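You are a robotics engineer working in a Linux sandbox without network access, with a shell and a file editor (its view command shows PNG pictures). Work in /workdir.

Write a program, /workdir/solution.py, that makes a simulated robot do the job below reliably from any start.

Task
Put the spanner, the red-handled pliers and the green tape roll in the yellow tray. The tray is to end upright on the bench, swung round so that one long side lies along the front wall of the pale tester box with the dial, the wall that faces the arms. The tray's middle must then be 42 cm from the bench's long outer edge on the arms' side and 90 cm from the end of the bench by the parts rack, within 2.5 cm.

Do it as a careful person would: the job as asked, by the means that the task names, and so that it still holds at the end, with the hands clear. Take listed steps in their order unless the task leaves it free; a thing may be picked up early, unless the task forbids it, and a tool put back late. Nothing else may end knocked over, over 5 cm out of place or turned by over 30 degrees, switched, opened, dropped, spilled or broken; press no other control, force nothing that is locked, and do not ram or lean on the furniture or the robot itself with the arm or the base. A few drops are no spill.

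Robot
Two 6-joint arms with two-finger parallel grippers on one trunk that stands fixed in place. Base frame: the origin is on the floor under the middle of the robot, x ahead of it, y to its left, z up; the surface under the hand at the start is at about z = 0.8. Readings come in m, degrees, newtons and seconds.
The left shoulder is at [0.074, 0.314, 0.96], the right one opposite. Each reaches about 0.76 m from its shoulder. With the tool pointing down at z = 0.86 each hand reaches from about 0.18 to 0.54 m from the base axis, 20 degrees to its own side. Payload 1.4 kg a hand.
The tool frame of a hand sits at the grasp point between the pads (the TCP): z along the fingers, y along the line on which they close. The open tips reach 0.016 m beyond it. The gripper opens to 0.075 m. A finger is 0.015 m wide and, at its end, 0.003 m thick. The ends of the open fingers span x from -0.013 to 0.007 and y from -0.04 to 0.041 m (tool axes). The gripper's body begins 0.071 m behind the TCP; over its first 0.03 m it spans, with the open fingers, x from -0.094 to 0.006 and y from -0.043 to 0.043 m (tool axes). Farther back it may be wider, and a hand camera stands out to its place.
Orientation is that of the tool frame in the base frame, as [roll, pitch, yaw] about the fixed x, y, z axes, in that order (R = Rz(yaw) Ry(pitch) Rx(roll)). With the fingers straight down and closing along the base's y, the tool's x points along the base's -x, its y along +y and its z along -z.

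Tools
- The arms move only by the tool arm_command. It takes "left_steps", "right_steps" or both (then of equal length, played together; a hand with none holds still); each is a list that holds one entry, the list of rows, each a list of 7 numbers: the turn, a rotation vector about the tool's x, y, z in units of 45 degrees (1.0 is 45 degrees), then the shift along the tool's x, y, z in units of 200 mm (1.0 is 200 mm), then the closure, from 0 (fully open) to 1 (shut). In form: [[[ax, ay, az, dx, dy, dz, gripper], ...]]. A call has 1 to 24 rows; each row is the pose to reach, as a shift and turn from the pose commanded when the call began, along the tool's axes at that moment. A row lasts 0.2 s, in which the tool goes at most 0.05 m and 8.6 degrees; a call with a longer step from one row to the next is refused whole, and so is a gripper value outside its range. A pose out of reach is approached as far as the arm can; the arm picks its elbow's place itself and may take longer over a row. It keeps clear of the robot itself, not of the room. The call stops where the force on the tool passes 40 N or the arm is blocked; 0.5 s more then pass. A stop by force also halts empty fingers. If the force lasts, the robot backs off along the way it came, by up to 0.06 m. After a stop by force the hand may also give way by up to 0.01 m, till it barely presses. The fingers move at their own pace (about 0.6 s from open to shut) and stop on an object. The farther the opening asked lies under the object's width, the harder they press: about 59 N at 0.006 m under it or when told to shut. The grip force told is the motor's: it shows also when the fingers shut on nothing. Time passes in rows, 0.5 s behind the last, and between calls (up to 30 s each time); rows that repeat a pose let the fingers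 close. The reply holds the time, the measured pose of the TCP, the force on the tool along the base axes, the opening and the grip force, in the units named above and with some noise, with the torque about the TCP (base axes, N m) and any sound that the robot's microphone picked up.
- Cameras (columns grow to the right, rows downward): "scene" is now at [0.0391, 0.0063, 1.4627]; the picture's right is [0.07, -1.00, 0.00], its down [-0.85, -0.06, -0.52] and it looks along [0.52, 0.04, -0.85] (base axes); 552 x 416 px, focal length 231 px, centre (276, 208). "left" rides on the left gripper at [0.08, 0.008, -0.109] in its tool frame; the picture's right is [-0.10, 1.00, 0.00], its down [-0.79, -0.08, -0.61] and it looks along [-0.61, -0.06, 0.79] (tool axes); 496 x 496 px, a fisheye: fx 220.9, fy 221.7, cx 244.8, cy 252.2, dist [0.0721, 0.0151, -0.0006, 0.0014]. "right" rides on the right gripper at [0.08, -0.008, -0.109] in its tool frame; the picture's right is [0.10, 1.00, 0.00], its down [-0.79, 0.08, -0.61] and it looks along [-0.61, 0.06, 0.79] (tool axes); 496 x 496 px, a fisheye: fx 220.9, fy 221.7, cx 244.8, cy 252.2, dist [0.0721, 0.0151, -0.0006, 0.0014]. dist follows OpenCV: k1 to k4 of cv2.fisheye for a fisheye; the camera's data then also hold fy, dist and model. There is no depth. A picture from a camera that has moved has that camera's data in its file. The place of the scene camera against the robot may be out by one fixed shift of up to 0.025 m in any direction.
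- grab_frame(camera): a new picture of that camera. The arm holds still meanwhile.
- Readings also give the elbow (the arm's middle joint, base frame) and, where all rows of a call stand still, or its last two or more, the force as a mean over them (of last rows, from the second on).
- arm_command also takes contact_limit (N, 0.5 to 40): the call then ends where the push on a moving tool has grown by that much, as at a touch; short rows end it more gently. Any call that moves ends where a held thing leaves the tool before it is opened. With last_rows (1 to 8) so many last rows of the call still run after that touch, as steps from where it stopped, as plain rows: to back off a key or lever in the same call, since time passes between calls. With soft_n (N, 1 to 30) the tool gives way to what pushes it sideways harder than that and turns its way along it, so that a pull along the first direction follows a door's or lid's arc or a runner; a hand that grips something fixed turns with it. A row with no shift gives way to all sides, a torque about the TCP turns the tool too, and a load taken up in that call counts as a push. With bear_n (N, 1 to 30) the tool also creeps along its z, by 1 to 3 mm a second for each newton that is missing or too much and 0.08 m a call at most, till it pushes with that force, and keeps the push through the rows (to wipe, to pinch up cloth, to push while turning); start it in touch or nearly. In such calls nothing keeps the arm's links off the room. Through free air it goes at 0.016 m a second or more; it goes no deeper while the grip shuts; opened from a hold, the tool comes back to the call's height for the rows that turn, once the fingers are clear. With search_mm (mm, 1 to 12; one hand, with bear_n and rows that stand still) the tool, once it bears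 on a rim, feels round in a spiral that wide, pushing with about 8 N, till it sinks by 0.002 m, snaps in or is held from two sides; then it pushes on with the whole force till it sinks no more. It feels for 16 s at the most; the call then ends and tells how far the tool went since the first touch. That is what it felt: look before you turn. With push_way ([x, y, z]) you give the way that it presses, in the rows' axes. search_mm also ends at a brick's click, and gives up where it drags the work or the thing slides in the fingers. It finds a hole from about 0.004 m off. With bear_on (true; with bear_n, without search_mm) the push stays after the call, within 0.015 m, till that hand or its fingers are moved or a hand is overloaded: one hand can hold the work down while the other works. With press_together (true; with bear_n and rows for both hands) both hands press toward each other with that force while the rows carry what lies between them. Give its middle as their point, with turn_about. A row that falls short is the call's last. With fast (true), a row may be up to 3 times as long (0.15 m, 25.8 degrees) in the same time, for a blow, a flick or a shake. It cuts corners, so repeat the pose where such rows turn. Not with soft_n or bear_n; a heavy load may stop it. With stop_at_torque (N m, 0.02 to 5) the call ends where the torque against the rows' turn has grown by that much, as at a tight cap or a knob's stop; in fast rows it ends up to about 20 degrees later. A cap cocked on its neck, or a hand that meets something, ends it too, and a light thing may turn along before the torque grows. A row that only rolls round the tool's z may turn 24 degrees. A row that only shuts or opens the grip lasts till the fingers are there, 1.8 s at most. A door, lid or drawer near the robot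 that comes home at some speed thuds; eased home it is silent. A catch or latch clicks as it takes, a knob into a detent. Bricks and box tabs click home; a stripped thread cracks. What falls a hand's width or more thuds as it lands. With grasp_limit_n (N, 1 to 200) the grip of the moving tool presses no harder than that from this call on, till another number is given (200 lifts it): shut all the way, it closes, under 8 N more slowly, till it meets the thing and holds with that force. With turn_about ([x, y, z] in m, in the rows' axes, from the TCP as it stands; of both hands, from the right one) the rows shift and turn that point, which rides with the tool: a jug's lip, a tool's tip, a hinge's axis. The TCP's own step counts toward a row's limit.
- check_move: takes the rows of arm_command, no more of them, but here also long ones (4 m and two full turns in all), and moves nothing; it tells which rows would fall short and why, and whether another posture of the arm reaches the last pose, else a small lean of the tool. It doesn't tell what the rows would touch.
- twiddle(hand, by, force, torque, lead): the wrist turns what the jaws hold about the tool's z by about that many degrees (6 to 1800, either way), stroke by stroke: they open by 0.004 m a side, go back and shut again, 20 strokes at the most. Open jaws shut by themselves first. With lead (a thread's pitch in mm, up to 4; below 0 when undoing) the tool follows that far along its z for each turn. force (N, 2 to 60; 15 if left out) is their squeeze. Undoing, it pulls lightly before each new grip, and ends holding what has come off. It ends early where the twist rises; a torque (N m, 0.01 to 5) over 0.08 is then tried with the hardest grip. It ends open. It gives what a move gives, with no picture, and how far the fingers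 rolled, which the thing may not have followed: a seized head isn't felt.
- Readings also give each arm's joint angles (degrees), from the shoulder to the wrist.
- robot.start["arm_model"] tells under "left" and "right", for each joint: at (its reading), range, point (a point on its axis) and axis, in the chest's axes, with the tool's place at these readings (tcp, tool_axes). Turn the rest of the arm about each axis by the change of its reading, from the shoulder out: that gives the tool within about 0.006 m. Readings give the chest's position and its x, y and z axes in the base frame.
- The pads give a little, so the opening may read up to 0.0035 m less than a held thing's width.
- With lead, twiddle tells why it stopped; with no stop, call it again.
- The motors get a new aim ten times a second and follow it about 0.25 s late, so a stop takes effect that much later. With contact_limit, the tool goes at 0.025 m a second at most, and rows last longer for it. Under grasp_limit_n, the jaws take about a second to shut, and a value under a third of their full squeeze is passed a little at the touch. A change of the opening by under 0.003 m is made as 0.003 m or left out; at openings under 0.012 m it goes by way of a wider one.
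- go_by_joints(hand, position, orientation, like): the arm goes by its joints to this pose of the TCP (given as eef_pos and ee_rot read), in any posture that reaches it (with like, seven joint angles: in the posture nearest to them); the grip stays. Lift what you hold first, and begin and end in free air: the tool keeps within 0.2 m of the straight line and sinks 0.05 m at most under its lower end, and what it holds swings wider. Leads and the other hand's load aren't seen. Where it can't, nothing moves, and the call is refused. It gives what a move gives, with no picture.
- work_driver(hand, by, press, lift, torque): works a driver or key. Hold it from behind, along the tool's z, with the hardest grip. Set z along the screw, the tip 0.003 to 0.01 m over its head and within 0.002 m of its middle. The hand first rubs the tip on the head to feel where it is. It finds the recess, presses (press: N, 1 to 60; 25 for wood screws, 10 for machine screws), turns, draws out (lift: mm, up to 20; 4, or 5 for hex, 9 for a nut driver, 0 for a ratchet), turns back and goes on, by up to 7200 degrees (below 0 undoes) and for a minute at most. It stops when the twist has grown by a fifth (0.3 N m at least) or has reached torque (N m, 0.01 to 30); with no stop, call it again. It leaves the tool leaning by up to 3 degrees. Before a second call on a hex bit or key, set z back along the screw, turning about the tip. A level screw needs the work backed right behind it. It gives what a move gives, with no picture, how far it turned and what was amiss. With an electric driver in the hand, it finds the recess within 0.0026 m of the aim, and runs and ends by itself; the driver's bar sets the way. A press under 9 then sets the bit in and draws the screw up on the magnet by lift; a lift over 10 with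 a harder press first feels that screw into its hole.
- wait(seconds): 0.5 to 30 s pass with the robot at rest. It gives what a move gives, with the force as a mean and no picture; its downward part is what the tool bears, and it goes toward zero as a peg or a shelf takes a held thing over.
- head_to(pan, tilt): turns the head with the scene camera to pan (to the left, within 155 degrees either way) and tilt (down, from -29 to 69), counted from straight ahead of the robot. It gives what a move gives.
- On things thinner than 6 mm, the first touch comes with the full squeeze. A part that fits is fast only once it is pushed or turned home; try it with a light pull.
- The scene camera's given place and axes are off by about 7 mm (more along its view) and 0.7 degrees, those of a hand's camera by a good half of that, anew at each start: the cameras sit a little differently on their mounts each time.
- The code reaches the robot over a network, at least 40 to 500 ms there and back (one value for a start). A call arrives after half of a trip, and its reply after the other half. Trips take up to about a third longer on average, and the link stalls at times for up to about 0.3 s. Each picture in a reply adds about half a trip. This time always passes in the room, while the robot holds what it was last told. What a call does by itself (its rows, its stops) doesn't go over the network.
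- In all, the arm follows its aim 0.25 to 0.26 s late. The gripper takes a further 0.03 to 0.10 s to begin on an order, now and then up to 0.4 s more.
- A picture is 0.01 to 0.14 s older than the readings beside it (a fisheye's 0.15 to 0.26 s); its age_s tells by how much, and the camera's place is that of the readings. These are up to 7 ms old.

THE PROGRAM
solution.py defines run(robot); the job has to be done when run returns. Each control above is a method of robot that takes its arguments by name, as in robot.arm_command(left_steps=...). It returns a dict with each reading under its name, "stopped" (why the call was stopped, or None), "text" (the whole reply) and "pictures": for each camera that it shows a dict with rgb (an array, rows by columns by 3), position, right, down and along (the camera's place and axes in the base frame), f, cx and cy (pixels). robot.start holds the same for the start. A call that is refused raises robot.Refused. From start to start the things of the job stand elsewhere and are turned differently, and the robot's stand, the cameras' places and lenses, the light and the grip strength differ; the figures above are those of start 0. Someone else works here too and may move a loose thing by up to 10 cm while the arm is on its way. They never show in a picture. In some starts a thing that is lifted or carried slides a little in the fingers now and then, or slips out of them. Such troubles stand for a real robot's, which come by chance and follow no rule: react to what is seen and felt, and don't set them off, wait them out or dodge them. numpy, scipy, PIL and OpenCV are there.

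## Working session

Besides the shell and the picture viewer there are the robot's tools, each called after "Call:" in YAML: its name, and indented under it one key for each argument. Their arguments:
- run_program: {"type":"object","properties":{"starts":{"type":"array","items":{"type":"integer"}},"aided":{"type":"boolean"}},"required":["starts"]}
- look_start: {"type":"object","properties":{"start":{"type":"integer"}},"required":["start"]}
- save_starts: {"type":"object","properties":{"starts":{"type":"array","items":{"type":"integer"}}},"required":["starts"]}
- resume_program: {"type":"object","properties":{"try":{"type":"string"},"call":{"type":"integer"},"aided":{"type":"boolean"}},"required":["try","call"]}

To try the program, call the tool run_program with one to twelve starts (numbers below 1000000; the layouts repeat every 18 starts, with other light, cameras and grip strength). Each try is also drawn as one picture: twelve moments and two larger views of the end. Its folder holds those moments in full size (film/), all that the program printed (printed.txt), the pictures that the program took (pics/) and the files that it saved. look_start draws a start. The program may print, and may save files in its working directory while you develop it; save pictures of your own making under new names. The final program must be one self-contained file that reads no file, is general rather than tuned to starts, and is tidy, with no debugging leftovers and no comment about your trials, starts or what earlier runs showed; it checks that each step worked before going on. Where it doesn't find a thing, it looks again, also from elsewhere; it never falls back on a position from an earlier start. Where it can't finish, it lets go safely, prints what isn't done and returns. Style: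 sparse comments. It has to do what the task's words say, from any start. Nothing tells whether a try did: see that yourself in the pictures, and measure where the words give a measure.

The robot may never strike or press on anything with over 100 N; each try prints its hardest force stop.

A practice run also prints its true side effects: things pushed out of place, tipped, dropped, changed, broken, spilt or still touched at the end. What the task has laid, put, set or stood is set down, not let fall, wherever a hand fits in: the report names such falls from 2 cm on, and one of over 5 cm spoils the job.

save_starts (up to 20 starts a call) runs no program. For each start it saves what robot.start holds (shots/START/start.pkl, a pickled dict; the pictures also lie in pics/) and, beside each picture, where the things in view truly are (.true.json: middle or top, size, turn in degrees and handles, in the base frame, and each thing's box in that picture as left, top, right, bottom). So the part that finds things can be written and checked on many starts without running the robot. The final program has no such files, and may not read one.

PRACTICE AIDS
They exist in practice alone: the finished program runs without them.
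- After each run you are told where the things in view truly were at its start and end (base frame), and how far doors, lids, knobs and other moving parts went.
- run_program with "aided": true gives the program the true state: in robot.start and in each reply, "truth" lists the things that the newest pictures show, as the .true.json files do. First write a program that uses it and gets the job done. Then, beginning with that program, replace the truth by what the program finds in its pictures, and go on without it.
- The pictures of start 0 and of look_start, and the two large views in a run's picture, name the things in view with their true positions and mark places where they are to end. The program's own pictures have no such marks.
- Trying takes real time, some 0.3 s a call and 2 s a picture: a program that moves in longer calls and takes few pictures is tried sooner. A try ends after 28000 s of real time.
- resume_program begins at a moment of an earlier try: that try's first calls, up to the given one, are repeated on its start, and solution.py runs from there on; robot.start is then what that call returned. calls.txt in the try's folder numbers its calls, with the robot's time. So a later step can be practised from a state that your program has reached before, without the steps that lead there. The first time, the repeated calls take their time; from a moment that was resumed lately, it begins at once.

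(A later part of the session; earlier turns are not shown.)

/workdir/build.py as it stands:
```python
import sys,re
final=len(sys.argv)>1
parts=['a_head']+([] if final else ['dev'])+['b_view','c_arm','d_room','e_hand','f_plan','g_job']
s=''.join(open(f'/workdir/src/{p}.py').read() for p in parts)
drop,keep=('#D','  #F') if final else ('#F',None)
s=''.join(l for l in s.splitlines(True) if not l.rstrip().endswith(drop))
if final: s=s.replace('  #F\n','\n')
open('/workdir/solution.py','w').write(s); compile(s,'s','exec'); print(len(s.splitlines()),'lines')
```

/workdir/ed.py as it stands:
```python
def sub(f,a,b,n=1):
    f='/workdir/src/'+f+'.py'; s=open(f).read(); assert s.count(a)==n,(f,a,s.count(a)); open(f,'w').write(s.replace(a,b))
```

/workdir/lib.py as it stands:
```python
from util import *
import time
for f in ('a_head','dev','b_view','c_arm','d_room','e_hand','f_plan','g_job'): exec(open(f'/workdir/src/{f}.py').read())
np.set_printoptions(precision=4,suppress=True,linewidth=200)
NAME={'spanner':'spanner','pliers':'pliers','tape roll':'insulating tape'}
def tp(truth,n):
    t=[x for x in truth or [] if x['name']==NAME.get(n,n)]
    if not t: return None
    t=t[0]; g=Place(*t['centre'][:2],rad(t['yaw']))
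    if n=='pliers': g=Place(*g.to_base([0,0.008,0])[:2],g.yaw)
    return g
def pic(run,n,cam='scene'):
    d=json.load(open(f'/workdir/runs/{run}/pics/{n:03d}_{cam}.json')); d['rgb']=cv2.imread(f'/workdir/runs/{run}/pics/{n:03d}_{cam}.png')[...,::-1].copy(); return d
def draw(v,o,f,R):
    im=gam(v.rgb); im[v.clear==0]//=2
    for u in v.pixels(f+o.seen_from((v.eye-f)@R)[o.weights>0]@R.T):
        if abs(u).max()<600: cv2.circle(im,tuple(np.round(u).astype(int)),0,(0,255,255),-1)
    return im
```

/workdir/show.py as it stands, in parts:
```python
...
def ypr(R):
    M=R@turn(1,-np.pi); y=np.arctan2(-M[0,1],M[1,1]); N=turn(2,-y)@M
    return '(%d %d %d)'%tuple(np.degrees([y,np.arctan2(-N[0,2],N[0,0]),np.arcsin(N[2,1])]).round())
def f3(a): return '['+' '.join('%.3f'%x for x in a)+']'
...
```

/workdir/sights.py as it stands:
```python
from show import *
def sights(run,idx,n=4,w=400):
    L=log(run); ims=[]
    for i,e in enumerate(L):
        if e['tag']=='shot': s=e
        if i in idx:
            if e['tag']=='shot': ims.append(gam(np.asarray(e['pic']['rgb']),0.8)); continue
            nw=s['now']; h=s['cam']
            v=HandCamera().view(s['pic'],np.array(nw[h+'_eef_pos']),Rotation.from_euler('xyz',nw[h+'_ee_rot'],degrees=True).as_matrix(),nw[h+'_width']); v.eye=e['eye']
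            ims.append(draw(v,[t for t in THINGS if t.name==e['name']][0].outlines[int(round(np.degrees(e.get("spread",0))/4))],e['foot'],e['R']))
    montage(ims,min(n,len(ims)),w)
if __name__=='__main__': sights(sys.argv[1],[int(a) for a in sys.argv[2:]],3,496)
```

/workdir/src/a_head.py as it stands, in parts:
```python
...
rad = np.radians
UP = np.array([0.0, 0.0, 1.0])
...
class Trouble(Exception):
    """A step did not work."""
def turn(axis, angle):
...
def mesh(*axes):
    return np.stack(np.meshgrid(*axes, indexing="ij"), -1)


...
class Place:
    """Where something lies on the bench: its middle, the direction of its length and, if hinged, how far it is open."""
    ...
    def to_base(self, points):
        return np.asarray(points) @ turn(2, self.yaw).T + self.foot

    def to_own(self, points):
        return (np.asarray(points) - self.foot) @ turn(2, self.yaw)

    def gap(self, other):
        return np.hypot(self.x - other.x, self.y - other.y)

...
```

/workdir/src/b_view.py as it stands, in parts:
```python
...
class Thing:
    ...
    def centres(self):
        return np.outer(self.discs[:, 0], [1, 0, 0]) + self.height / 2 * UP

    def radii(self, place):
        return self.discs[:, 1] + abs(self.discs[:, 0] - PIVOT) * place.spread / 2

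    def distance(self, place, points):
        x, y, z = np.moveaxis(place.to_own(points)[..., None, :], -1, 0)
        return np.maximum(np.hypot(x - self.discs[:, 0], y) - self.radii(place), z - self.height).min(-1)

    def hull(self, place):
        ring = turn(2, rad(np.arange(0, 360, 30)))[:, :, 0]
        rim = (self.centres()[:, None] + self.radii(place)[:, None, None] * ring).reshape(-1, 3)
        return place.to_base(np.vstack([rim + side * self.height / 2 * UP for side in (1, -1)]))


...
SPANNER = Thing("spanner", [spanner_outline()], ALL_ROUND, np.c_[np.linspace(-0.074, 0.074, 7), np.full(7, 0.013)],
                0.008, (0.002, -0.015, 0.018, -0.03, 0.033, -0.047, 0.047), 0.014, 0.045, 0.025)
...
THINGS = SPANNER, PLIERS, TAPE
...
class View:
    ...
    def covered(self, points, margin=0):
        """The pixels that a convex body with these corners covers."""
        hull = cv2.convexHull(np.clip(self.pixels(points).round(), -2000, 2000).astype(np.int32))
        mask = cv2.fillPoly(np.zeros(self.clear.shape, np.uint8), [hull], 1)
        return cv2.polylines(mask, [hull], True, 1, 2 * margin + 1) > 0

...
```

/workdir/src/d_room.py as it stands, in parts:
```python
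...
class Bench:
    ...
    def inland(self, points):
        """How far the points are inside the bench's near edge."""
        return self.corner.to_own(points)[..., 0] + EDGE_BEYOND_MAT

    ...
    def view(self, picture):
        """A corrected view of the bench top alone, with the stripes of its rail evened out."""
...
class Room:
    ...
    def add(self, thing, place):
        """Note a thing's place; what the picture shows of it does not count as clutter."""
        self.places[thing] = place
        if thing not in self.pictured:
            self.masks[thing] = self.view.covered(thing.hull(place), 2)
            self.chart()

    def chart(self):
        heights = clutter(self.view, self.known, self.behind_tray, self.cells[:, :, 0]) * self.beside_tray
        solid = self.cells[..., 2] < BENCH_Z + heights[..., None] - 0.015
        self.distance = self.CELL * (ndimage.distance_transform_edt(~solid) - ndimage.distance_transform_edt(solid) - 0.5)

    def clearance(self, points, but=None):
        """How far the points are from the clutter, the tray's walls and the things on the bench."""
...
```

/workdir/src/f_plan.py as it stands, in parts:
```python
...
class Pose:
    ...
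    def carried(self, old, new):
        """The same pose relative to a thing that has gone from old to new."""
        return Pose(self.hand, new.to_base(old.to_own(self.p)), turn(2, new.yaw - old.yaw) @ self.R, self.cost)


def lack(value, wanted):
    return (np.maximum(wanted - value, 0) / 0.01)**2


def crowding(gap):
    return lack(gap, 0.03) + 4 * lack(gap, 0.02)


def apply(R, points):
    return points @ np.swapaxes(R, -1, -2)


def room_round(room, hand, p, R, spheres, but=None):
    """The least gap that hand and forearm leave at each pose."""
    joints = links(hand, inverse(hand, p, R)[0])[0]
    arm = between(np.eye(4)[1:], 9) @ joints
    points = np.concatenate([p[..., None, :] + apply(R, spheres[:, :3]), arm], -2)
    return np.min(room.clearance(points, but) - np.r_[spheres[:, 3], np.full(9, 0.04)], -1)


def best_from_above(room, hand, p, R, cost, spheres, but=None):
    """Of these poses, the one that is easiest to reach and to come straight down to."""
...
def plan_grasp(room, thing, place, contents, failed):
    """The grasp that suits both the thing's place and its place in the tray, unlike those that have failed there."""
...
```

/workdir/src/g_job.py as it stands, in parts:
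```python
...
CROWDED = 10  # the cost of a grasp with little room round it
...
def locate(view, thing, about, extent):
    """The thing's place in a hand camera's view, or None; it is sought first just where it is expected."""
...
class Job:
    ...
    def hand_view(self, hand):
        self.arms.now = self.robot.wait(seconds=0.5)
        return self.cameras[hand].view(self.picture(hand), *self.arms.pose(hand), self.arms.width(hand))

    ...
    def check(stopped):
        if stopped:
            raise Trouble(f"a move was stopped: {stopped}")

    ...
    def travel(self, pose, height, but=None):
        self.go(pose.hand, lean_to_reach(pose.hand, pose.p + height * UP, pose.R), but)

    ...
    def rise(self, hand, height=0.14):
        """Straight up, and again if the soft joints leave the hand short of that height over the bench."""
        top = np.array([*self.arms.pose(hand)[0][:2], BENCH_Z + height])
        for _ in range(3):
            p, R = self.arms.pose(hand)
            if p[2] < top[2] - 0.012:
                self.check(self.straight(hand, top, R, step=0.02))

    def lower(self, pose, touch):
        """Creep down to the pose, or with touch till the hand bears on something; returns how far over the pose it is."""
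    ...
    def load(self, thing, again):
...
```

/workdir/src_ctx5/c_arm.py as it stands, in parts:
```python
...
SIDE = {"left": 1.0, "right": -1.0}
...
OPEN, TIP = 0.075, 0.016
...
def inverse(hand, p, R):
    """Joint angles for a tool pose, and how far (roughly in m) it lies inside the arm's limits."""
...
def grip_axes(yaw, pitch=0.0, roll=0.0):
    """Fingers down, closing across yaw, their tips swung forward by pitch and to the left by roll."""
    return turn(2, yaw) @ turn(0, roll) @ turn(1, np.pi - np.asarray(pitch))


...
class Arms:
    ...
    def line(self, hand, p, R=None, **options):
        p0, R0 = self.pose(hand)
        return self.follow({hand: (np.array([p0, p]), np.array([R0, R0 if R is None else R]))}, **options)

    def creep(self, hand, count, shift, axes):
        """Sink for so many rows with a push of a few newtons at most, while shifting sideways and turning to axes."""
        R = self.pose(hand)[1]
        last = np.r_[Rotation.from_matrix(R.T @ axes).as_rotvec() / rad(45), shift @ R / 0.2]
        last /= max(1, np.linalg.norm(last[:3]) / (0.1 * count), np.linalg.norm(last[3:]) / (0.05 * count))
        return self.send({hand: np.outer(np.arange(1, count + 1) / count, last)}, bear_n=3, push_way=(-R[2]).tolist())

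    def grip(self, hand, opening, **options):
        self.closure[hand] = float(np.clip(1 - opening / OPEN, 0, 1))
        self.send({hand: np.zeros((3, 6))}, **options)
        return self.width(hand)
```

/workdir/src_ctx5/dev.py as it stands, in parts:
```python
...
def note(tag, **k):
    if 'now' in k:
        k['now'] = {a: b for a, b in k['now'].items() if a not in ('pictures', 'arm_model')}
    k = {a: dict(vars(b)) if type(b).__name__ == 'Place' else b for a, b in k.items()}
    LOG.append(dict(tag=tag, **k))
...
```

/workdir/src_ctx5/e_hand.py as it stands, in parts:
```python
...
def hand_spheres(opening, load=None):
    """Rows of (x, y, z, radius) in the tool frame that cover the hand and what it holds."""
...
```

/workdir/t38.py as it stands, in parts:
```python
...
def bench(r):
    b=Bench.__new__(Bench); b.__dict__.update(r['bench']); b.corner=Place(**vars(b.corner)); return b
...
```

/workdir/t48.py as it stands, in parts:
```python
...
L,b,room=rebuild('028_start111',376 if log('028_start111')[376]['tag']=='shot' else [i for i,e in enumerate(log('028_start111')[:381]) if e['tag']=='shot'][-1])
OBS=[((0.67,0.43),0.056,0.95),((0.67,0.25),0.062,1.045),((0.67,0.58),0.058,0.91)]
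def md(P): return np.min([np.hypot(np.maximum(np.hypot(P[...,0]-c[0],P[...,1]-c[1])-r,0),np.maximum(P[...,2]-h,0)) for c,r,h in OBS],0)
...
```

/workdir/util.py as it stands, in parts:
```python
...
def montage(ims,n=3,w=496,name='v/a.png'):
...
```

```bash
cd /workdir && cat > t50.py <<'EOF'
from t48 import *
ims=[]
for margin in (2,0,None):
  for dx in (0,0.008,-0.008):
    pl=Place(0.602+dx,0.43,rad(-113)); room.places[SPANNER]=pl
    room.masks={} if margin is None else {SPANNER:room.view.covered(SPANNER.hull(pl),margin)}; room.chart()
    g=plan_grasp(room,SPANNER,pl,C,[]); sp=hand_spheres(0.045); P=g.p+apply(g.R,sp[:,:3])-[dx,0,0]
    print(margin,dx,f3(pl.to_own(g.p)),ypr(g.R),'c%.1f'%g.cost,'true gap %.3f'%np.min([md(P+h*UP)-sp[:,3] for h in (0,0.03,0.06)]),'map %.3f'%room_round(room,'left',g.p,g.R,sp,SPANNER))
    H=(room.distance<0).sum(2)[::-1,::-1]; im=cv2.applyColorMap(np.uint8(np.clip(H*9,0,255)),cv2.COLORMAP_JET)[...,::-1]; im=cv2.resize(im,None,fx=10,fy=10,interpolation=cv2.INTER_NEAREST).copy()
    px=lambda p:(int((0.845-p[1])*1000),int((0.995-p[0])*1000))
    for c,r,h in OBS: cv2.circle(im,px(c),int(r*1000),(255,255,255),1)
    cv2.line(im,px(pl.to_base([-0.085,0,0])),px(pl.to_base([0.085,0,0])),(255,255,255),3); ims.append(im[220:520,180:700])
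montage(ims,3,480)
EOF
python3 t50.py
```

```text
2 0 [0.045 -0.000 0.016] (-113 0 0) c20.2 true gap -0.011 map 0.011
2 0.008 [0.054 -0.002 0.017] (67 32 -14) c19.7 true gap 0.002 map 0.011
2 -0.008 [0.055 -0.002 0.017] (67 40 -14) c16.6 true gap 0.012 map 0.016
0 0 [0.047 -0.001 0.019] (-113 -10 7) c13.9 true gap 0.006 map 0.015
0 0.008 [0.047 -0.001 0.019] (-113 -10 7) c12.3 true gap 0.006 map 0.018
0 -0.008 [0.055 -0.002 0.017] (67 40 -14) c16.6 true gap 0.012 map 0.016
None 0 [0.047 -0.002 0.019] (-113 -10 14) c129.3 true gap 0.021 map -0.025
None 0.008 [0.055 -0.000 0.015] (67 40 0) c157.2 true gap -0.002 map -0.033
None -0.008 [0.047 -0.001 0.019] (-113 -10 7) c111.3 true gap 0.006 map -0.023
```

View /workdir/v/a.png

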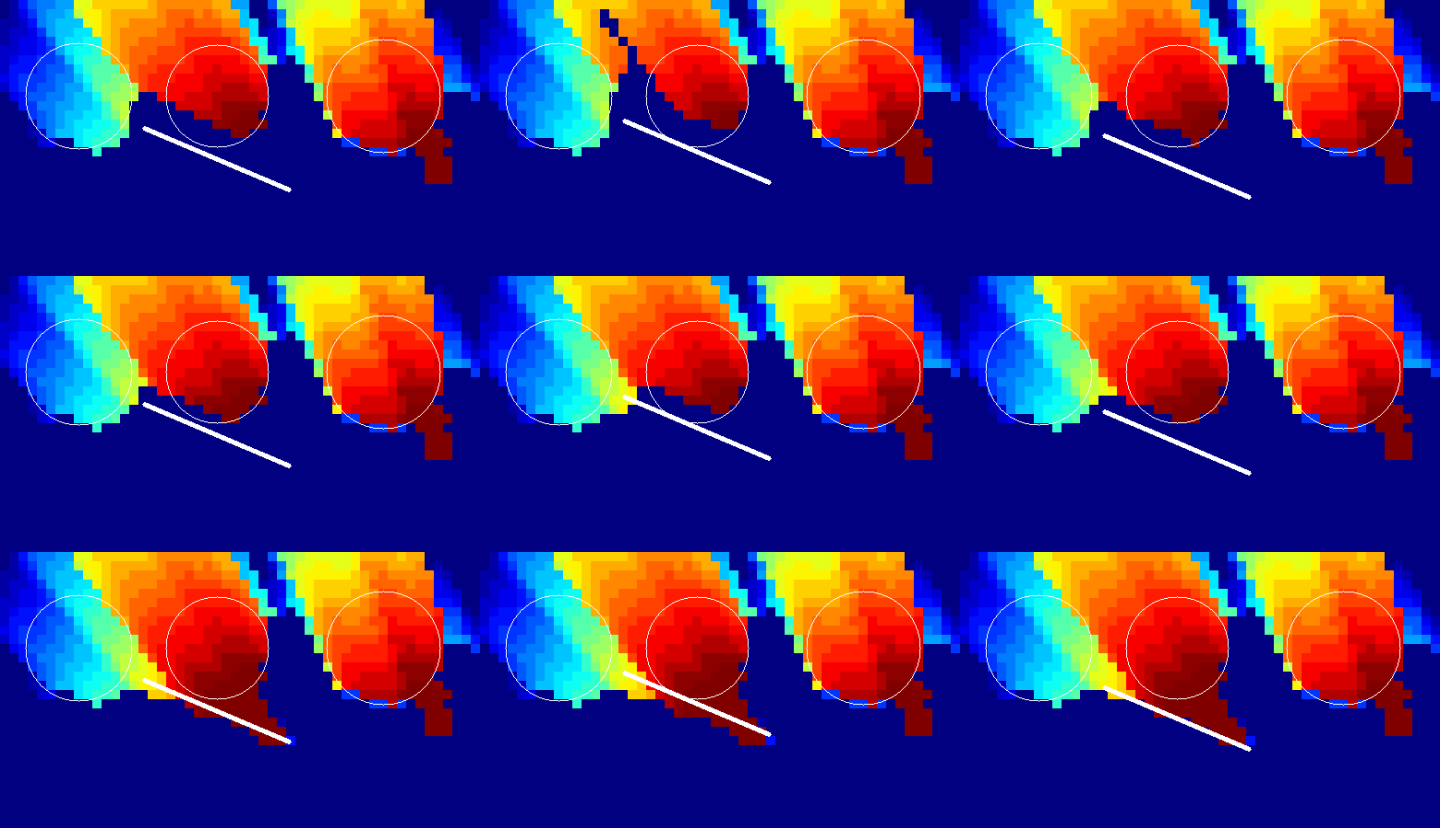

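```bash
cd /workdir && python3 - <<'EOF'
from ed import sub
sub('d_room','self.view.covered(thing.hull(place), 2)','self.view.covered(thing.hull(place), 0 if thing is SPANNER else 2)')
EOF
python3 build.py; awk '$2>255 && $2<272' runs/028_start111/calls.txt
```

```text
1288 lines
85 255.5 s arm_command
86 256.9 s arm_command
87 259.3 s arm_command
88 260.5 s arm_command
89 265.3 s arm_command
90 265.4 s grab_frame
```

Call:
resume_program:
  try: "028_start111"
  call: 25

```text
start 111: the program ran to its end; ended at 973 s after 332 calls; force stops 1, the hardest at 40 N; side effects: none; picture: runs/029_start111/film.png
truly, at the start (base frame, m): spanner middle [0.514, 0.352, 0.804], turned -99.0 degrees; parts tray middle [0.52, 0.02, 0.845], turned -65.0 degrees; pliers middle [0.375, 0.243, 0.808], turned -14.0 degrees; insulating tape middle [0.362, -0.286, 0.809], turned -102.0 degrees; bench end top [0.87, 0.27, 0.8], turned -90.0 degrees; long bolt middle [0.418, -0.347, 0.893], turned -86.0 degrees; tub at the bench end middle [0.59, -0.22, 0.821], turned -90.0 degrees; finished motor middle [0.375, -0.397, 0.875], turned -86.0 degrees; long bolt middle [0.425, -0.44, 0.893], turned -86.0 degrees; pump cord middle [0.525, -0.402, 1.021]; long bolt middle [0.325, -0.354, 0.893], turned -86.0 degrees; motor cover middle [0.375, -0.397, 0.996], turned -86.0 degrees; pump cord middle [0.554, -0.567, 0.987]; screw tub middle [0.611, -0.558, 0.817], turned -90.0 degrees; waiting motor's plug middle [0.782, -0.19, 0.812], turned -91.0 degrees; motor cover middle [0.67, 0.58, 0.854], turned -90.0 degrees
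truly, at the end (base frame, m): spanner middle [0.603, 0.429, 0.804], turned -107.0 degrees; parts tray middle [0.692, 0.013, 0.845], turned -90.0 degrees; pliers middle [0.691, -0.002, 0.812], turned -77.0 degrees; insulating tape middle [0.702, 0.075, 0.822], turned 40.0 degrees; motor cover middle [0.375, -0.397, 0.996], turned -86.0 degrees; long bolt middle [0.332, -0.447, 0.893], turned -86.0 degrees; long bolt middle [0.32, -0.488, 0.893], turned -82.0 degrees; long bolt middle [0.325, -0.354, 0.893], turned -86.0 degrees; motor cover middle [0.373, -0.528, 0.996], turned -82.0 degrees; long bolt middle [0.333, -0.581, 0.893], turned -82.0 degrees; finished motor middle [0.375, -0.397, 0.875], turned -86.0 degrees; long bolt middle [0.321, -0.604, 0.893], turned -93.0 degrees; long bolt middle [0.413, -0.475, 0.893], turned -82.0 degrees; finished motor middle [0.373, -0.528, 0.875], turned -82.0 degrees; long bolt middle [0.418, -0.347, 0.893], turned -86.0 degrees; motor cover middle [0.365, -0.653, 0.996], turned -93.0 degrees
truly, parts that move: socket bit turns from 0 (shut) to 360 (open) degrees: 0 at the start, 0 to 0 on the way, 0 at the end; tester switch turns from 0 (shut) to 44 (open) degrees: -0 at the start, -0 to -0 on the way, -0 at the end; test button slides from 0 (shut) to 4 (open) mm: -0 at the start, -0 to -0 on the way, -0 at the end
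Setback: a move was stopped: stopped in row 9 (left hand): the held thing left the tool; the commanded pose is now the measured one.
Setback: the fingers missed the spanner.
Setback: the fingers did not get down beside the spanner.
Setback: the fingers did not get down beside the spanner.
Setback: something is in the way of the spanner.
Setback: something is in the way of the spanner.
Setback: something is in the way of the spanner.
Setback: something is in the way of the spanner.
Not done: putting the spanner in the tray.
```

```bash
cd /workdir && python3 show.py 029_start111 19 150 | grep -vE "shot#|^[0-9]+ tray|shift" | cut -c1-170
```

```text
22 scene tape roll [0.360 -0.290] 0 s0.88
23 scene pliers [0.374 0.246] -12 s0.90
24 scene spanner [0.398 -0.044] 88 s0.34
25 199s l n18 [0.366 0.274 0.998] (-4 1 0) w0.0749 F[-6, 1, -3]   
27 sight#5 spanner [0.364 0.257 0.816] -14 s0.24 q0.21 e0.03
28 sight#5 spanner [0.585 0.450 0.790] 77 s0.41 q0.43 e0.26
29 206s l n9 [0.371 0.479 1.002] (30 3 0) w0.0749 F[-6, -5, -4]   
31 sight#6 spanner [0.392 0.493 0.792] -9 s0.09 q0.09 e0.03
32 sight#6 spanner [0.570 0.443 0.801] -100 s0.65 q0.70 e0.26
33 GRASP left [0.562 0.400 0.817] (-100 8 7) c10.5
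35 214s l n3 [0.371 0.480 1.002] (30 3 0) w0.0449 F[-3, -2, -1]   
36 220s l n24 [0.500 0.398 0.964] (-96 8 8) w0.0449 F[-1, 0, 1]   
37 221s l n4 [0.563 0.402 0.932] (-99 8 8) w0.0449 F[-14, -2, -4]   
39 sight#7 spanner [0.570 0.437 0.799] -100 s0.88 q0.90 e0.03
40 227s l n14 [0.560 0.394 0.881] (-100 9 6) w0.0449 F[8, 3, 1] B  
41 229s l n10 [0.562 0.393 0.852] (-100 8 7) w0.0449 F[-1, 1, 0] B  
42 230s l n3 [0.562 0.394 0.844] (-100 8 7) w0.0449 F[5, 1, 0]   
44 sight#8 spanner [0.568 0.437 0.802] -100 s0.88 q0.71 e0.03
45 sight#8 spanner [0.568 0.437 0.802] -100 s0.85 q0.71 e0.14
46 236s l n8 [0.561 0.394 0.826] (-100 8 8) w0.0449 F[4, 1, 2] B  
47 238s l n4 [0.562 0.394 0.821] (-100 7 8) w0.0449 F[1, 0, 4] B  
48 239s l n4 [0.562 0.394 0.821] (-100 7 8) w0.0449 F[2, 0, 4] B  
50 sight#9 spanner [0.568 0.436 0.798] -99 s0.79 q0.66 e0.12
51 244s l n3 [0.560 0.394 0.819] (-99 8 8) w0.0242 F[2, 1, 5]   
52 245s l n4 [0.560 0.394 0.819] (-99 8 8) w0.0242 F[2, 0, 6] B  
53 246s l n3 [0.561 0.394 0.820] (-100 7 8) w0.0140 F[3, 0, 5]   
54 249s l n9 [0.559 0.394 0.901] (-99 8 7) w0.0000 F[0, 0, 0]  stopped in row 9 (left hand): the held thing left the tool;  stopped in row 9 (left hand): the held thing l
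55 trouble text=a move was stopped: stopped in row 9 (left hand): the held thing left the tool; the commanded pose is now the measured one
56 251s l n3 [0.559 0.394 0.901] (-99 8 7) w0.0300 F[-2, 0, -1]   
57 252s l n4 [0.559 0.393 0.944] (-100 7 8) w0.0300 F[-12, -3, -4]   
58 258s l n24 [0.202 0.497 1.070] (19 16 7) w0.0300 F[3, 3, 4]   
59 260s l n11 [0.117 0.453 1.077] (69 24 0) w0.0300 F[1, 2, 3]   
62 scene tape roll [0.360 -0.290] 0 s0.88
63 scene pliers [0.374 0.248] -12 s0.91
65 290s l n24 [0.309 0.148 1.095] (-31 24 -1) w0.0300 F[-5, 1, -6]   
66 293s l n10 [0.486 0.039 1.001] (-31 25 -1) w0.0300 F[-9, 6, -5]   
69 contents seen=1.0 area=[0.000 0.000 0.000]
70 298s l n11 [0.372 0.271 0.997] (-5 0 0) w0.0300 F[7, -2, 2]   
72 sight#12 spanner [0.422 0.236 0.791] -15 s0.22 q0.24 e0.03
73 sight#12 spanner [0.596 0.431 0.811] -113 s0.76 q0.80 e0.26
74 GRASP left [0.577 0.389 0.819] (-113 -10 7) c18.9
76 305s l n3 [0.371 0.270 0.996] (-5 0 0) w0.0449 F[2, -1, 1]   
77 310s l n22 [0.572 0.388 0.931] (-113 -13 13) w0.0449 F[-8, -1, 1]   
79 sight#13 spanner [0.602 0.434 0.803] -113 s0.84 q0.89 e0.03
80 316s l n14 [0.586 0.392 0.893] (-114 -14 14) w0.0449 F[0, -1, 1] B  
81 319s l n12 [0.584 0.392 0.856] (-113 -14 13) w0.0449 F[-6, -1, 2] B  
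82 320s l n3 [0.583 0.392 0.847] (-113 -14 13) w0.0449 F[-5, -1, 2]   
84 sight#14 spanner [0.600 0.433 0.804] -113 s0.78 q0.68 e0.03
85 sight#14 spanner [0.600 0.433 0.804] -113 s0.75 q0.68 e0.14
86 325s l n8 [0.582 0.391 0.825] (-114 -14 13) w0.0449 F[1, 0, 4] B  
87 327s l n4 [0.582 0.392 0.825] (-114 -14 13) w0.0449 F[1, 0, 5] B  
89 sight#15 spanner [0.599 0.432 0.803] -113 s0.78 q0.61 e0.12
90 331s l n3 [0.582 0.392 0.823] (-114 -15 13) w0.0242 F[-1, 0, 2]   
91 332s l n4 [0.582 0.392 0.822] (-114 -15 13) w0.0242 F[-1, 0, 4] B  
92 334s l n3 [0.584 0.393 0.824] (-114 -15 14) w0.0000 F[-3, 0, 5]   
93 trouble text=the fingers missed the spanner
94 336s l n3 [0.584 0.393 0.826] (-114 -16 14) w0.0300 F[0, 0, 0]   
95 338s l n9 [0.580 0.394 0.907] (-113 -14 11) w0.0300 F[0, 0, -2]   
96 339s l n4 [0.585 0.393 0.942] (-114 -15 13) w0.0300 F[0, 0, -3]   
97 345s l n24 [0.216 0.521 1.062] (9 17 16) w0.0300 F[2, 0, 0]   
98 348s l n13 [0.114 0.455 1.078] (69 24 -1) w0.0300 F[2, 0, 1]   
101 scene tape roll [0.360 -0.290] 0 s0.88
102 scene pliers [0.374 0.248] -12 s0.90
103 scene spanner [0.398 -0.044] 88 s0.34
104 GRASP left [0.369 0.249 0.817] (-12 16 0) c0.6
106 374s l n3 [0.114 0.454 1.078] (70 24 -1) w0.0749 F[1, 0, 1]   
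107 378s l n19 [0.365 0.247 0.926] (-12 16 0) w0.0749 F[-5, 2, -1]   
109 sight#17 pliers [0.382 0.249 0.803] -14 s0.96 q1.00 e0.03
110 384s l n14 [0.383 0.248 0.887] (-14 17 0) w0.0749 F[2, 0, 2] B  
111 386s l n4 [0.377 0.250 0.874] (-14 16 0) w0.0749 F[1, -1, 1]   
113 sight#18 pliers [0.381 0.250 0.802] -14 s0.97 q0.99 e0.03
114 391s l n14 [0.378 0.251 0.831] (-14 16 0) w0.0749 F[0, 0, 2] B  
115 393s l n4 [0.377 0.252 0.820] (-14 16 0) w0.0749 F[1, -1, 2] B  
116 394s l n4 [0.377 0.251 0.818] (-14 16 0) w0.0749 F[0, 0, 5] B  
118 sight#19 pliers [0.380 0.249 0.803] -14 s0.96 q0.99 e0.12
119 400s l n3 [0.378 0.252 0.817] (-14 16 1) w0.0480 F[-1, 1, 5]   
120 403s l n9 [0.372 0.254 0.923] (-14 14 0) w0.0480 F[0, -1, -4]   
121 404s l n3 [0.379 0.253 0.944] (-14 15 0) w0.0480 F[-3, 0, -3]   
122 RELEASE left [0.525 0.002 0.820] (-45 23 2) c0.7
123 407s l n13 [0.526 0.004 0.954] (-44 30 3) w0.0480 F[-11, 7, -6]   
124 408s l n2 [0.525 0.003 0.942] (-45 29 3) w0.0480 F[-7, 5, -4]   
127 412s l n14 [0.523 0.001 0.899] (-45 25 3) w0.0480 F[-6, 4, -2] B  
128 416s l n14 [0.525 0.001 0.857] (-45 23 2) w0.0480 F[-7, 4, -2] B  
129 419s l n12 [0.526 0.000 0.833] (-45 23 2) w0.0480 F[6, -4, 2] B  
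130 420s l n4 [0.526 0.000 0.829] (-45 24 2) w0.0480 F[-3, 2, 0] B  
131 421s l n4 [0.527 0.001 0.827] (-45 24 2) w0.0480 F[4, -3, 5] B  
134 424s l n3 [0.526 0.001 0.827] (-45 24 2) w0.0640 F[2, -1, 1]   
135 426s l n9 [0.526 0.001 0.923] (-45 28 3) w0.0640 F[-6, 3, -3]   
136 427s l n3 [0.526 0.000 0.940] (-45 29 3) w0.0640 F[-8, 5, -4]   
137 429s l n4 [0.484 0.035 0.998] (-32 25 0) w0.0640 F[-5, 3, -4]   
140 contents seen=1.0 area=[16.880 26.440 0.000]
141 436s l n24 [0.201 0.366 1.080] (26 24 -1) w0.0640 F[2, -2, 2]   
142 439s l n10 [0.111 0.449 1.079] (70 23 -1) w0.0640 F[1, -1, 0]   
145 scene tape roll [0.360 -0.290] 0 s0.88
147 GRASP right [0.360 -0.282 0.815] (-90 40 0) c4.8
149 448s l n3 [0.111 0.449 1.078] (70 23 -1) w0.0640 F[0, -1, 0]   
```

```bash
cd /workdir && python3 sights.py 029_start111 39 44 50 79 84 89 && python3 show.py 029_start111 200 999 | grep -vE "shot#|^[0-9]+ tray|shift" | grep -E "GRASP|trouble|stopped|B " | cut -c1-170 | head -70
```

```text
207 GRASP left [0.593 0.388 0.818] (-108 -10 0) c37.4
214 570s l n14 [0.592 0.386 0.888] (-107 -11 2) w0.0452 F[-10, 1, -3] B  
215 573s l n11 [0.599 0.387 0.865] (-107 -11 2) w0.0452 F[-14, 1, 1] B  
216 574s l n4 [0.597 0.388 0.860] (-107 -11 2) w0.0452 F[-11, 0, 1] B  
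246 609s l n8 [0.591 0.384 0.842] (-107 -10 1) w0.0449 F[5, 10, 5] B  
247 trouble text=the fingers did not get down beside the spanner
248 612s l n8 [0.573 0.357 0.890] (-110 -10 -4) w0.0452 F[-5, 1, -2]  stopped in row 8 (left hand): the force on the tool passed i 
272 GRASP left [0.591 0.390 0.817] (-108 0 14) c53.0
279 673s l n14 [0.589 0.388 0.884] (-108 0 14) w0.0452 F[-6, 0, -1] B  
280 676s l n11 [0.593 0.387 0.856] (-108 0 14) w0.0452 F[-6, 0, 1] B  
285 683s l n8 [0.593 0.387 0.838] (-107 0 15) w0.0449 F[1, 1, 5] B  
286 685s l n6 [0.593 0.387 0.838] (-107 0 15) w0.0449 F[3, 0, 6] B  
287 trouble text=the fingers did not get down beside the spanner
304 GRASP left [0.605 0.399 0.817] (71 32 -14) c57.3
311 736s l n14 [0.602 0.397 0.931] (72 31 -15) w0.0449 F[-2, -3, 5] B  
312 trouble text=something is in the way of the spanner
326 GRASP left [0.591 0.391 0.818] (71 8 -14) c73.5
333 777s l n14 [0.585 0.389 0.911] (73 7 -14) w0.0449 F[-11, -1, 3] B  
334 781s l n14 [0.585 0.389 0.909] (73 8 -13) w0.0449 F[-9, -1, 7] B  
335 trouble text=something is in the way of the spanner
359 GRASP left [0.610 0.435 0.817] (-107 0 14) c74.7
366 836s l n14 [0.593 0.429 0.927] (-106 -1 15) w0.0449 F[-10, -2, 1] B  left hand out of reach, approached as far as the arm can: row 2 (row 2: joint 6 at its end (1 is 
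367 837s l n14 [0.593 0.429 0.921] (-106 -1 15) w0.0449 F[2, 0, 6] B  left hand out of reach, approached as far as the arm can: row 2 (row 2: joint 6 at its end (1 is at 
368 838s l n14 [0.593 0.429 0.919] (-106 -1 15) w0.0449 F[-3, 0, 4] B  left hand out of reach, approached as far as the arm can: row 2 (row 2: joint 6 at its end (1 is at
369 trouble text=something is in the way of the spanner
395 GRASP left [0.591 0.382 0.817] (72 32 -14) c65.3
401 901s l n14 [0.596 0.388 0.889] (73 32 -14) w0.0452 F[0, 0, 2] B  
402 904s l n14 [0.596 0.388 0.882] (73 32 -14) w0.0449 F[2, -2, 7] B  
403 907s l n13 [0.596 0.388 0.882] (73 32 -14) w0.0449 F[-2, -1, 5] B  
404 trouble text=something is in the way of the spanner
418 935s r n14 [0.554 -0.117 0.897] (25 51 9) w0.0601 F[0, 0, 3] B  
419 937s r n7 [0.547 -0.119 0.875] (25 50 10) w0.0601 F[-3, -2, 0] B  
```

View /workdir/v/a.png

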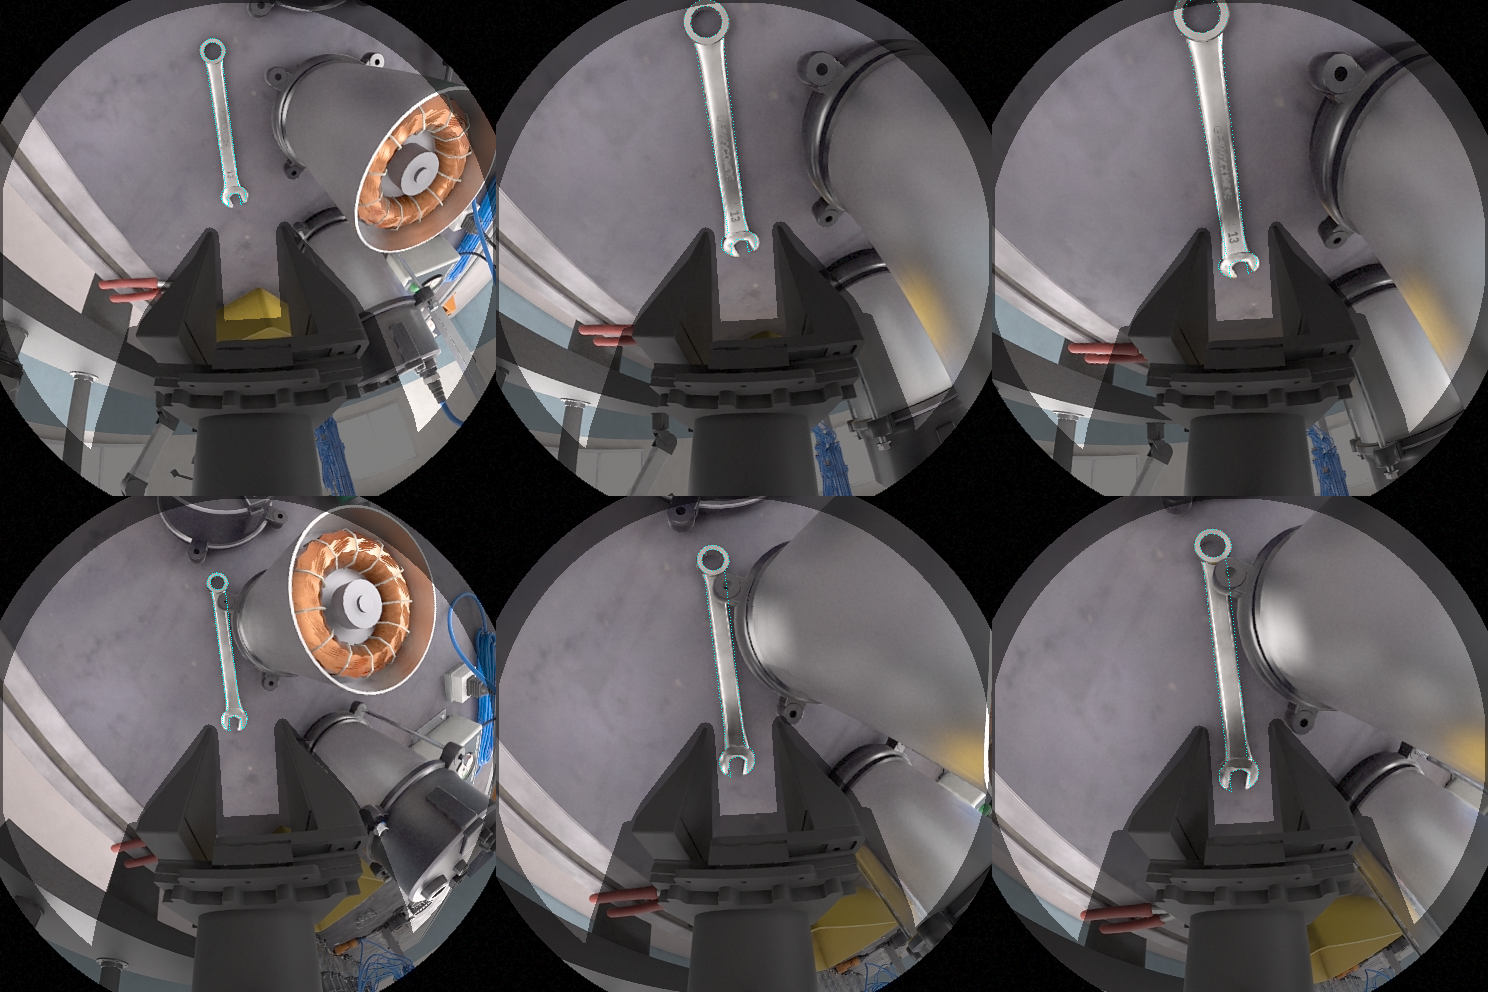

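```bash
cd /workdir && python3 show.py 029_start111 205 256 | grep -vE "shot#|^[0-9]+ tray|shift" | cut -c1-200; python3 - <<'EOF'
from show import *
L=log('029_start111'); print(L[248]['now']['text'][:900])
import pickle; s=load(0); print([(j.get('range')) for j in s['arm_model']['left']['joints']] if 'joints' in s['arm_model']['left'] else s['arm_model']['left'])
EOF
```

```text
205 sight#34 spanner [0.543 0.352 0.792] 15 s0.21 q0.17 e0.03
206 sight#34 spanner [0.607 0.433 0.810] -108 s0.92 q0.95 e0.26
207 GRASP left [0.593 0.388 0.818] (-108 -10 0) c37.4
209 558s l n3 [0.498 0.378 1.048] (10 21 0) w0.0452 F[3, 2, 2]   
210 563s l n24 [0.554 0.386 0.952] (-108 -12 6) w0.0452 F[-11, 0, -3]   
211 564s l n2 [0.591 0.386 0.931] (-108 -12 6) w0.0452 F[-13, 0, -4]   
213 sight#35 spanner [0.608 0.431 0.801] -107 s0.85 q0.86 e0.03
214 570s l n14 [0.592 0.386 0.888] (-107 -11 2) w0.0452 F[-10, 1, -3] B  
215 573s l n11 [0.599 0.387 0.865] (-107 -11 2) w0.0452 F[-14, 1, 1] B  
216 574s l n4 [0.597 0.388 0.860] (-107 -11 2) w0.0452 F[-11, 0, 1] B  
217 576s l n4 [0.594 0.390 0.845] (-106 -10 0) w0.0452 F[0, 0, 4]   
219 sight#36 spanner [0.604 0.428 0.801] -107 s0.82 q0.72 e0.03
220 sight#36 spanner [0.604 0.428 0.801] -107 s0.75 q0.71 e0.14
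221 580s l n3 [0.594 0.389 0.845] (-106 -10 1) w0.0452 F[8, 3, 5]   
223 sight#37 spanner [0.605 0.428 0.801] -107 s0.82 q0.70 e0.03
224 sight#37 spanner [0.605 0.428 0.801] -107 s0.75 q0.69 e0.14
225 585s l n3 [0.593 0.388 0.844] (-106 -10 1) w0.0452 F[2, 4, 3]   
227 sight#38 spanner [0.604 0.427 0.800] -107 s0.77 q0.72 e0.03
228 sight#38 spanner [0.604 0.427 0.800] -107 s0.77 q0.70 e0.14
229 590s l n3 [0.589 0.387 0.844] (-106 -10 0) w0.0452 F[-12, 6, 1]   
231 sight#39 spanner [0.603 0.426 0.800] -107 s0.81 q0.72 e0.03
232 sight#39 spanner [0.603 0.426 0.800] -107 s0.74 q0.72 e0.14
233 594s l n2 [0.591 0.387 0.844] (-106 -10 0) w0.0452 F[6, 6, 3]   
235 sight#40 spanner [0.604 0.426 0.801] -107 s0.83 q0.70 e0.03
236 sight#40 spanner [0.604 0.426 0.801] -107 s0.81 q0.70 e0.14
237 598s l n2 [0.591 0.386 0.844] (-106 -10 0) w0.0449 F[8, 7, 3]   
239 sight#41 spanner [0.604 0.425 0.801] -107 s0.84 q0.71 e0.03
240 sight#41 spanner [0.604 0.425 0.801] -107 s0.81 q0.71 e0.14
241 603s l n2 [0.589 0.385 0.844] (-107 -10 0) w0.0452 F[3, 8, 2]   
243 sight#42 spanner [0.604 0.424 0.801] -107 s0.83 q0.70 e0.03
244 sight#42 spanner [0.604 0.424 0.801] -107 s0.81 q0.70 e0.14
245 607s l n2 [0.590 0.385 0.843] (-107 -10 0) w0.0452 F[4, 9, 3]   
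246 609s l n8 [0.591 0.384 0.842] (-107 -10 1) w0.0449 F[5, 10, 5] B  
247 trouble text=the fingers did not get down beside the spanner
248 612s l n8 [0.573 0.357 0.890] (-110 -10 -4) w0.0452 F[-5, 1, -2]  stopped in row 8 (left hand): the force on the tool passed i 
249 613s l n4 [0.573 0.357 0.926] (-110 -11 0) w0.0452 F[7, 0, 0]   
250 618s l n24 [0.223 0.510 1.070] (4 11 13) w0.0452 F[3, 2, 4]   
251 622s l n14 [0.114 0.454 1.076] (69 24 -1) w0.0452 F[1, 0, 3]   
254 scene spanner [0.398 -0.044] 88 s0.34
255 634s l n24 [0.309 0.147 1.099] (-31 24 0) w0.0452 F[-2, 1, -5]   
time_s: 611.5
left_eef_pos: [0.5725, 0.3566, 0.8905]
left_ee_rot: [-176.4, -9.9, 69.0]
left_force: [-5.2, 1.0, -1.8]
left_torque: [0.06, 0.02, 0.01]
left_width: 0.0452
left_grip_force: 0.2
left_joint angles: [1.6, 58.6, 0.0, 40.0, 81.5, 100.5, -109.1]
left_elbow: [0.3051, 0.293, 1.097]
right_eef_pos: [0.158, -0.4207, 1.0748]
right_ee_rot: [179.3, 23.0, 129.5]
right_force: [-0.7, 0.7, 0.5]
right_torque: [0.01, 0.04, 0.01]
right_width: 0.0749
right_grip_force: 0.1
right_joint angles: [-51.9, -31.0, 0.0, 104.6, 83.4, 88.8, -1.2]
right_elbow: [-0.0118, -0.209, 1.1861]
left joints allow a turn about the tool's z of: [0.0, -10.0]
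the left forearm leant on something, up to 12 N
chest position: [-0.0001, 0.0002, 0.9602]
chest axes: [[1.0, -0.0001, 0.0], [0.0001, 1.0, 0.0], [0.0, 0.0, 1.0]]
head pan, tilt: [11.9, 52.0]
stops so far: 1, the hardest at 40 N
stopped in row 8 (left hand): the force o
{'at': [-46.01, 25.46, 0.0, 91.78, 62.32, 90.48, -45.65], 'range': [[-148.0, 173.0], [-88.0, 118.0], [0.0, 0.0], [2.0, 175.0], [-88.0, 88.0], [2.0, 178.0], [-118.0, 118.0]], 'point': [[0.06, 0.3, -0.0409], [0.0739, 0.3144, 0.0], [0.0739, 0.3144, 0.0], [0.1527, 0.396, 0.2384], [0.3231, 0.5725, 0.1796], [0.3509, 0.6013, 0.1059], [0.3235, 0.5733, 0.0703]], 'axis': [[0.0, 0.0, -1.0], [-0.7194, 0.6946, 0.0], [0.0, 0.0, 0.0], [-0.7194, 0.6946, 0.0], [-0.7194, 0.6946, 0.0], [0.6946, 0.7194, 0.0076], [0.0007, -0.0112, 0.9999]], 'slides': [False, False, False, False, False, False, False], 'tcp': [0.2794, 0.5745, -0.0607], 'tool_axes': [[-1.0, -0.0063, 0.0006], [-0.0063, 0.9999, 0.0112], [-0.0007, 0.0112, -0.9999]]}
```

```bash
cd /workdir && cat > t51.py <<'EOF'
from show import *
import glob,os
rows=[]
for d in sorted(glob.glob('runs/0[12]*')):
    run=os.path.basename(d)
    if run<'017' or not os.path.exists(d+'/log.pkl') or run[:3] in('026',): continue
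    L=log(run); g=None
    for i,e in enumerate(L):
        if e['tag']=='grasp': g=e
        if e['tag'] in('release','trouble','lay') and g:
            rows.append((g['grasp']['cost'],g['name'],run,i,f3(g['grasp']['p']),ypr(g['grasp']['R']),e.get('text','OK')[-75:-40] if 'left the tool' in e.get('text','') else e.get('text','OK'))); g=None
for n in NAME: print(n,np.percentile([r[0] for r in rows if r[1]==n and r[-1]=='OK'],[50,75,90,100]).round(1))
for r in sorted(rows):
    if r[0]>7 and 'start111' not in r[2]: print('%.1f'%r[0],*r[1:])
EOF
python3 t51.py
```

```text
spanner [ 0.5  0.7  1.1 10.2]
pliers [0.8 1.3 2.5 5.9]
tape roll [ 0.7  2.   4.2 10. ]
7.8 tape roll 021_start55 378 [0.435 -0.137 0.819] (30 40 -7) OK
9.9 tape roll 021_start55 453 [0.446 -0.125 0.822] (-165 -10 7) the hand camera does not show the tape roll
10.0 tape roll 018_start130 185 [0.323 -0.251 0.822] (45 -10 -7) OK
10.2 spanner 024_start81 298 [0.328 0.373 0.817] (15 0 -14) OK
```

```bash
cd /workdir && cat > e3.py <<'EOF'
from ed import sub
sub('c_arm','''def inverse(hand, p, R):
''','''def inverse(hand, p, R, spin=SPIN):
''')
sub('c_arm','rad([165, 88, 85, 118])','rad([165, 88, 85, spin])')
sub('c_arm','''OPEN, TIP = 0.075, 0.016
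''','''OPEN, TIP = 0.075, 0.016
SPIN = 117  # degrees either way that the last joint turns
''')
sub('c_arm','''@ turn(2, -out) @ R)
    return q[''','''@ turn(2, -out) @ R, 360)
    q[:, 5] = np.clip(q[:, 5], *rad([-SPIN, SPIN]))
    return q[''')
sub('f_plan','''    yaw, roll, rank = mesh(place.yaw + turns, rad([0, 7, -7, 14, -14]), np.arange(len(thing.spots))).reshape(-1, 3).T
''','''    rolls = rad([0] if thing is SPANNER else [0, 7, -7, 14, -14])  # a raised finger passes over so flat a thing
    yaw, roll, rank = mesh(place.yaw + turns, rolls, np.arange(len(thing.spots))).reshape(-1, 3).T
''')
sub('f_plan','''def plan_release(''','''def plan_draw(room, thing, place):
    """Where to set the shut fingers behind a hemmed-in thing, and the pull that draws it into the open."""
    spheres, options = hand_spheres(0), []
    for hand, way in itertools.product(SIDE, rad(np.arange(0, 360, 20))):
        k, yaw, pitch = mesh(np.arange(len(thing.discs)), way + rad(np.arange(120, 241, 30)), rad([16, 28, 40])).reshape(-1, 3).T
        pull, R = turn(2, way)[:, 0], grip_axes(yaw, pitch)
        tips = (place.to_base(thing.centres()) - np.outer(thing.radii(place) + 0.012, pull))[k.astype(int)]
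        p = tips - thing.height / 2 * UP - TIP * R[..., 2]
        end = p + DRAW * pull
        cost = 50 * lack(thing.distance(place, tips), 0.01) + lack(room.bench.inland(end), 0.1)
        cost += 0.3 * lack(room.clearance(end + 0.04 * UP, thing), 0.09) + crowding(room_round(room, hand, end, R, spheres, thing))
        options.append((best_from_above(room, hand, p, R, cost, spheres, thing), DRAW * pull))
    return min(options, key=lambda option: option[0].cost)


def plan_release(''')
sub('f_plan','''PAD = np.array([-0.002, 0.0, 0.010])
''','''PAD = np.array([-0.002, 0.0, 0.010])
DRAW = 0.08
''')
sub('g_job','''        if thing is SPANNER and abs(grasp.R[2, 1]) > 0.05:
            # Tilted fingers rise as they shut, so they have to sink again to catch so flat a thing.
            self.arms.grip(hand, thing.width + 0.01)
            self.lower(grasp, touch=True)
''','')
sub('g_job','''            moved = seen.gap(place) > (0.015 if grasp.cost > CROWDED else 0.03)
            if moved or abs(''','''            if seen.gap(place) > 0.025 or abs(''')
sub('g_job','CROWDED = 10  # the cost of a grasp with little room round it','HEMMED_IN = 14  # the cost of a grasp that has too little room')
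sub('g_job','''            place, grasp = seen, grasp.carried(place, seen)
''','''            place, grasp = seen, grasp.carried(place, seen)
            if grasp.cost > HEMMED_IN and self.drawn[thing] < 3:
                self.draw_out(thing, place)
                raise Trouble(f"the {thing.name} first had to be drawn into the open")
''')
sub('g_job','''    def give_up(self''','''    def draw_out(self, thing, place):
        self.drawn[thing] += 1
        hook, pull = plan_draw(self.room, thing, place)
        note("draw", grasp=vars(hook), pull=pull)  #D
        self.arms.grip(hook.hand, 0)
        self.travel(hook, 0.11, thing)
        seen = locate(self.hand_view(hook.hand), thing, place, 0.04)
        hook.p += (seen or place).foot - place.foot
        if self.lower(hook, touch=True) < 0.02:
            self.check(self.arms.creep(hook.hand, 14, pull, hook.R))
        self.rise(hook.hand)

    def give_up(self''')
sub('g_job','''        self.wanted, self.refuted, self.failed = list(THINGS), set(), []
''','''        self.wanted, self.refuted, self.failed, self.drawn = list(THINGS), set(), [], Counter()
''')
EOF
python3 e3.py && python3 build.py && cat > t52.py <<'EOF'
from t48 import *
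for pl in (Place(0.602,0.43,rad(-113)),Place(0.61,0.43,rad(-108))):
    room.add(SPANNER,pl); t0=time.time(); g=plan_grasp(room,SPANNER,pl,C,[]); print('grasp',f3(pl.to_own(g.p)),ypr(g.R),'c%.1f'%g.cost,time.time()-t0)
    t0=time.time(); h,pull=plan_draw(room,SPANNER,pl); sp=hand_spheres(0); P=h.p+apply(h.R,sp[:,:3])
    print('draw',h.hand,f3(pl.to_own(h.p+TIP*h.R[:,2])),ypr(h.R),f3(pull),'c%.1f'%h.cost,'true gap %.3f'%np.min([md(P+z*UP)-sp[:,3] for z in (0,0.03,0.06)]),time.time()-t0)
EOF
python3 t52.py
```

```text
1317 lines
grasp [0.055 -0.000 0.015] (67 40 0) c35.5 0.3975672721862793
draw left [0.089 0.020 0.000] (0 40 0) [-0.040 0.069 0.000] c0.4 true gap 0.028 0.2084035873413086
grasp [0.047 0.000 0.018] (-108 -10 0) c24.3 0.15044879913330078
draw left [0.091 0.019 0.000] (0 40 0) [-0.040 0.069 0.000] c3.7 true gap 0.015 0.21515917778015137
```

```bash
cd /workdir && cat > e4.py <<'EOF'
from ed import sub
sub('f_plan','''    spheres, options = hand_spheres(0), []
''','''    spheres, centres, options = hand_spheres(0), place.to_base(thing.centres()), []
''')
sub('f_plan','(place.to_base(thing.centres()) - np.outer(thing.radii(place) + 0.012, pull))','(centres - np.outer(thing.radii(place) + 0.012, pull))')
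sub('f_plan','''        end = p + DRAW * pull
        cost = 50 * lack(thing.distance(place, tips), 0.01) + lack(room.bench.inland(end), 0.1)
        cost += 0.3 * lack(room.clearance(end + 0.04 * UP, thing), 0.09) + crowding(room_round(room, hand, end, R, spheres, thing))
''','''        after = centres + DRAW * pull + 0.03 * UP
        cost = np.mean(lack(room.clearance(after, thing), 0.1)) + lack(room.bench.inland(after).min(), 0.06)
        cost += 50 * lack(thing.distance(place, tips), 0.01) + crowding(room_round(room, hand, p + DRAW * pull, R, spheres, thing))
''')
EOF
python3 e4.py && python3 build.py && python3 t52.py
```

```text
1317 lines
grasp [0.055 -0.000 0.015] (67 40 0) c35.5 0.40792202949523926
draw left [0.064 0.023 0.000] (30 40 0) [-0.080 0.000 0.000] c4.0 true gap 0.017 0.20671796798706055
grasp [0.047 0.000 0.018] (-108 -10 0) c24.3 0.1454637050628662
draw left [0.066 0.024 0.000] (30 40 0) [-0.080 0.000 0.000] c12.3 true gap 0.008 0.20291447639465332
```

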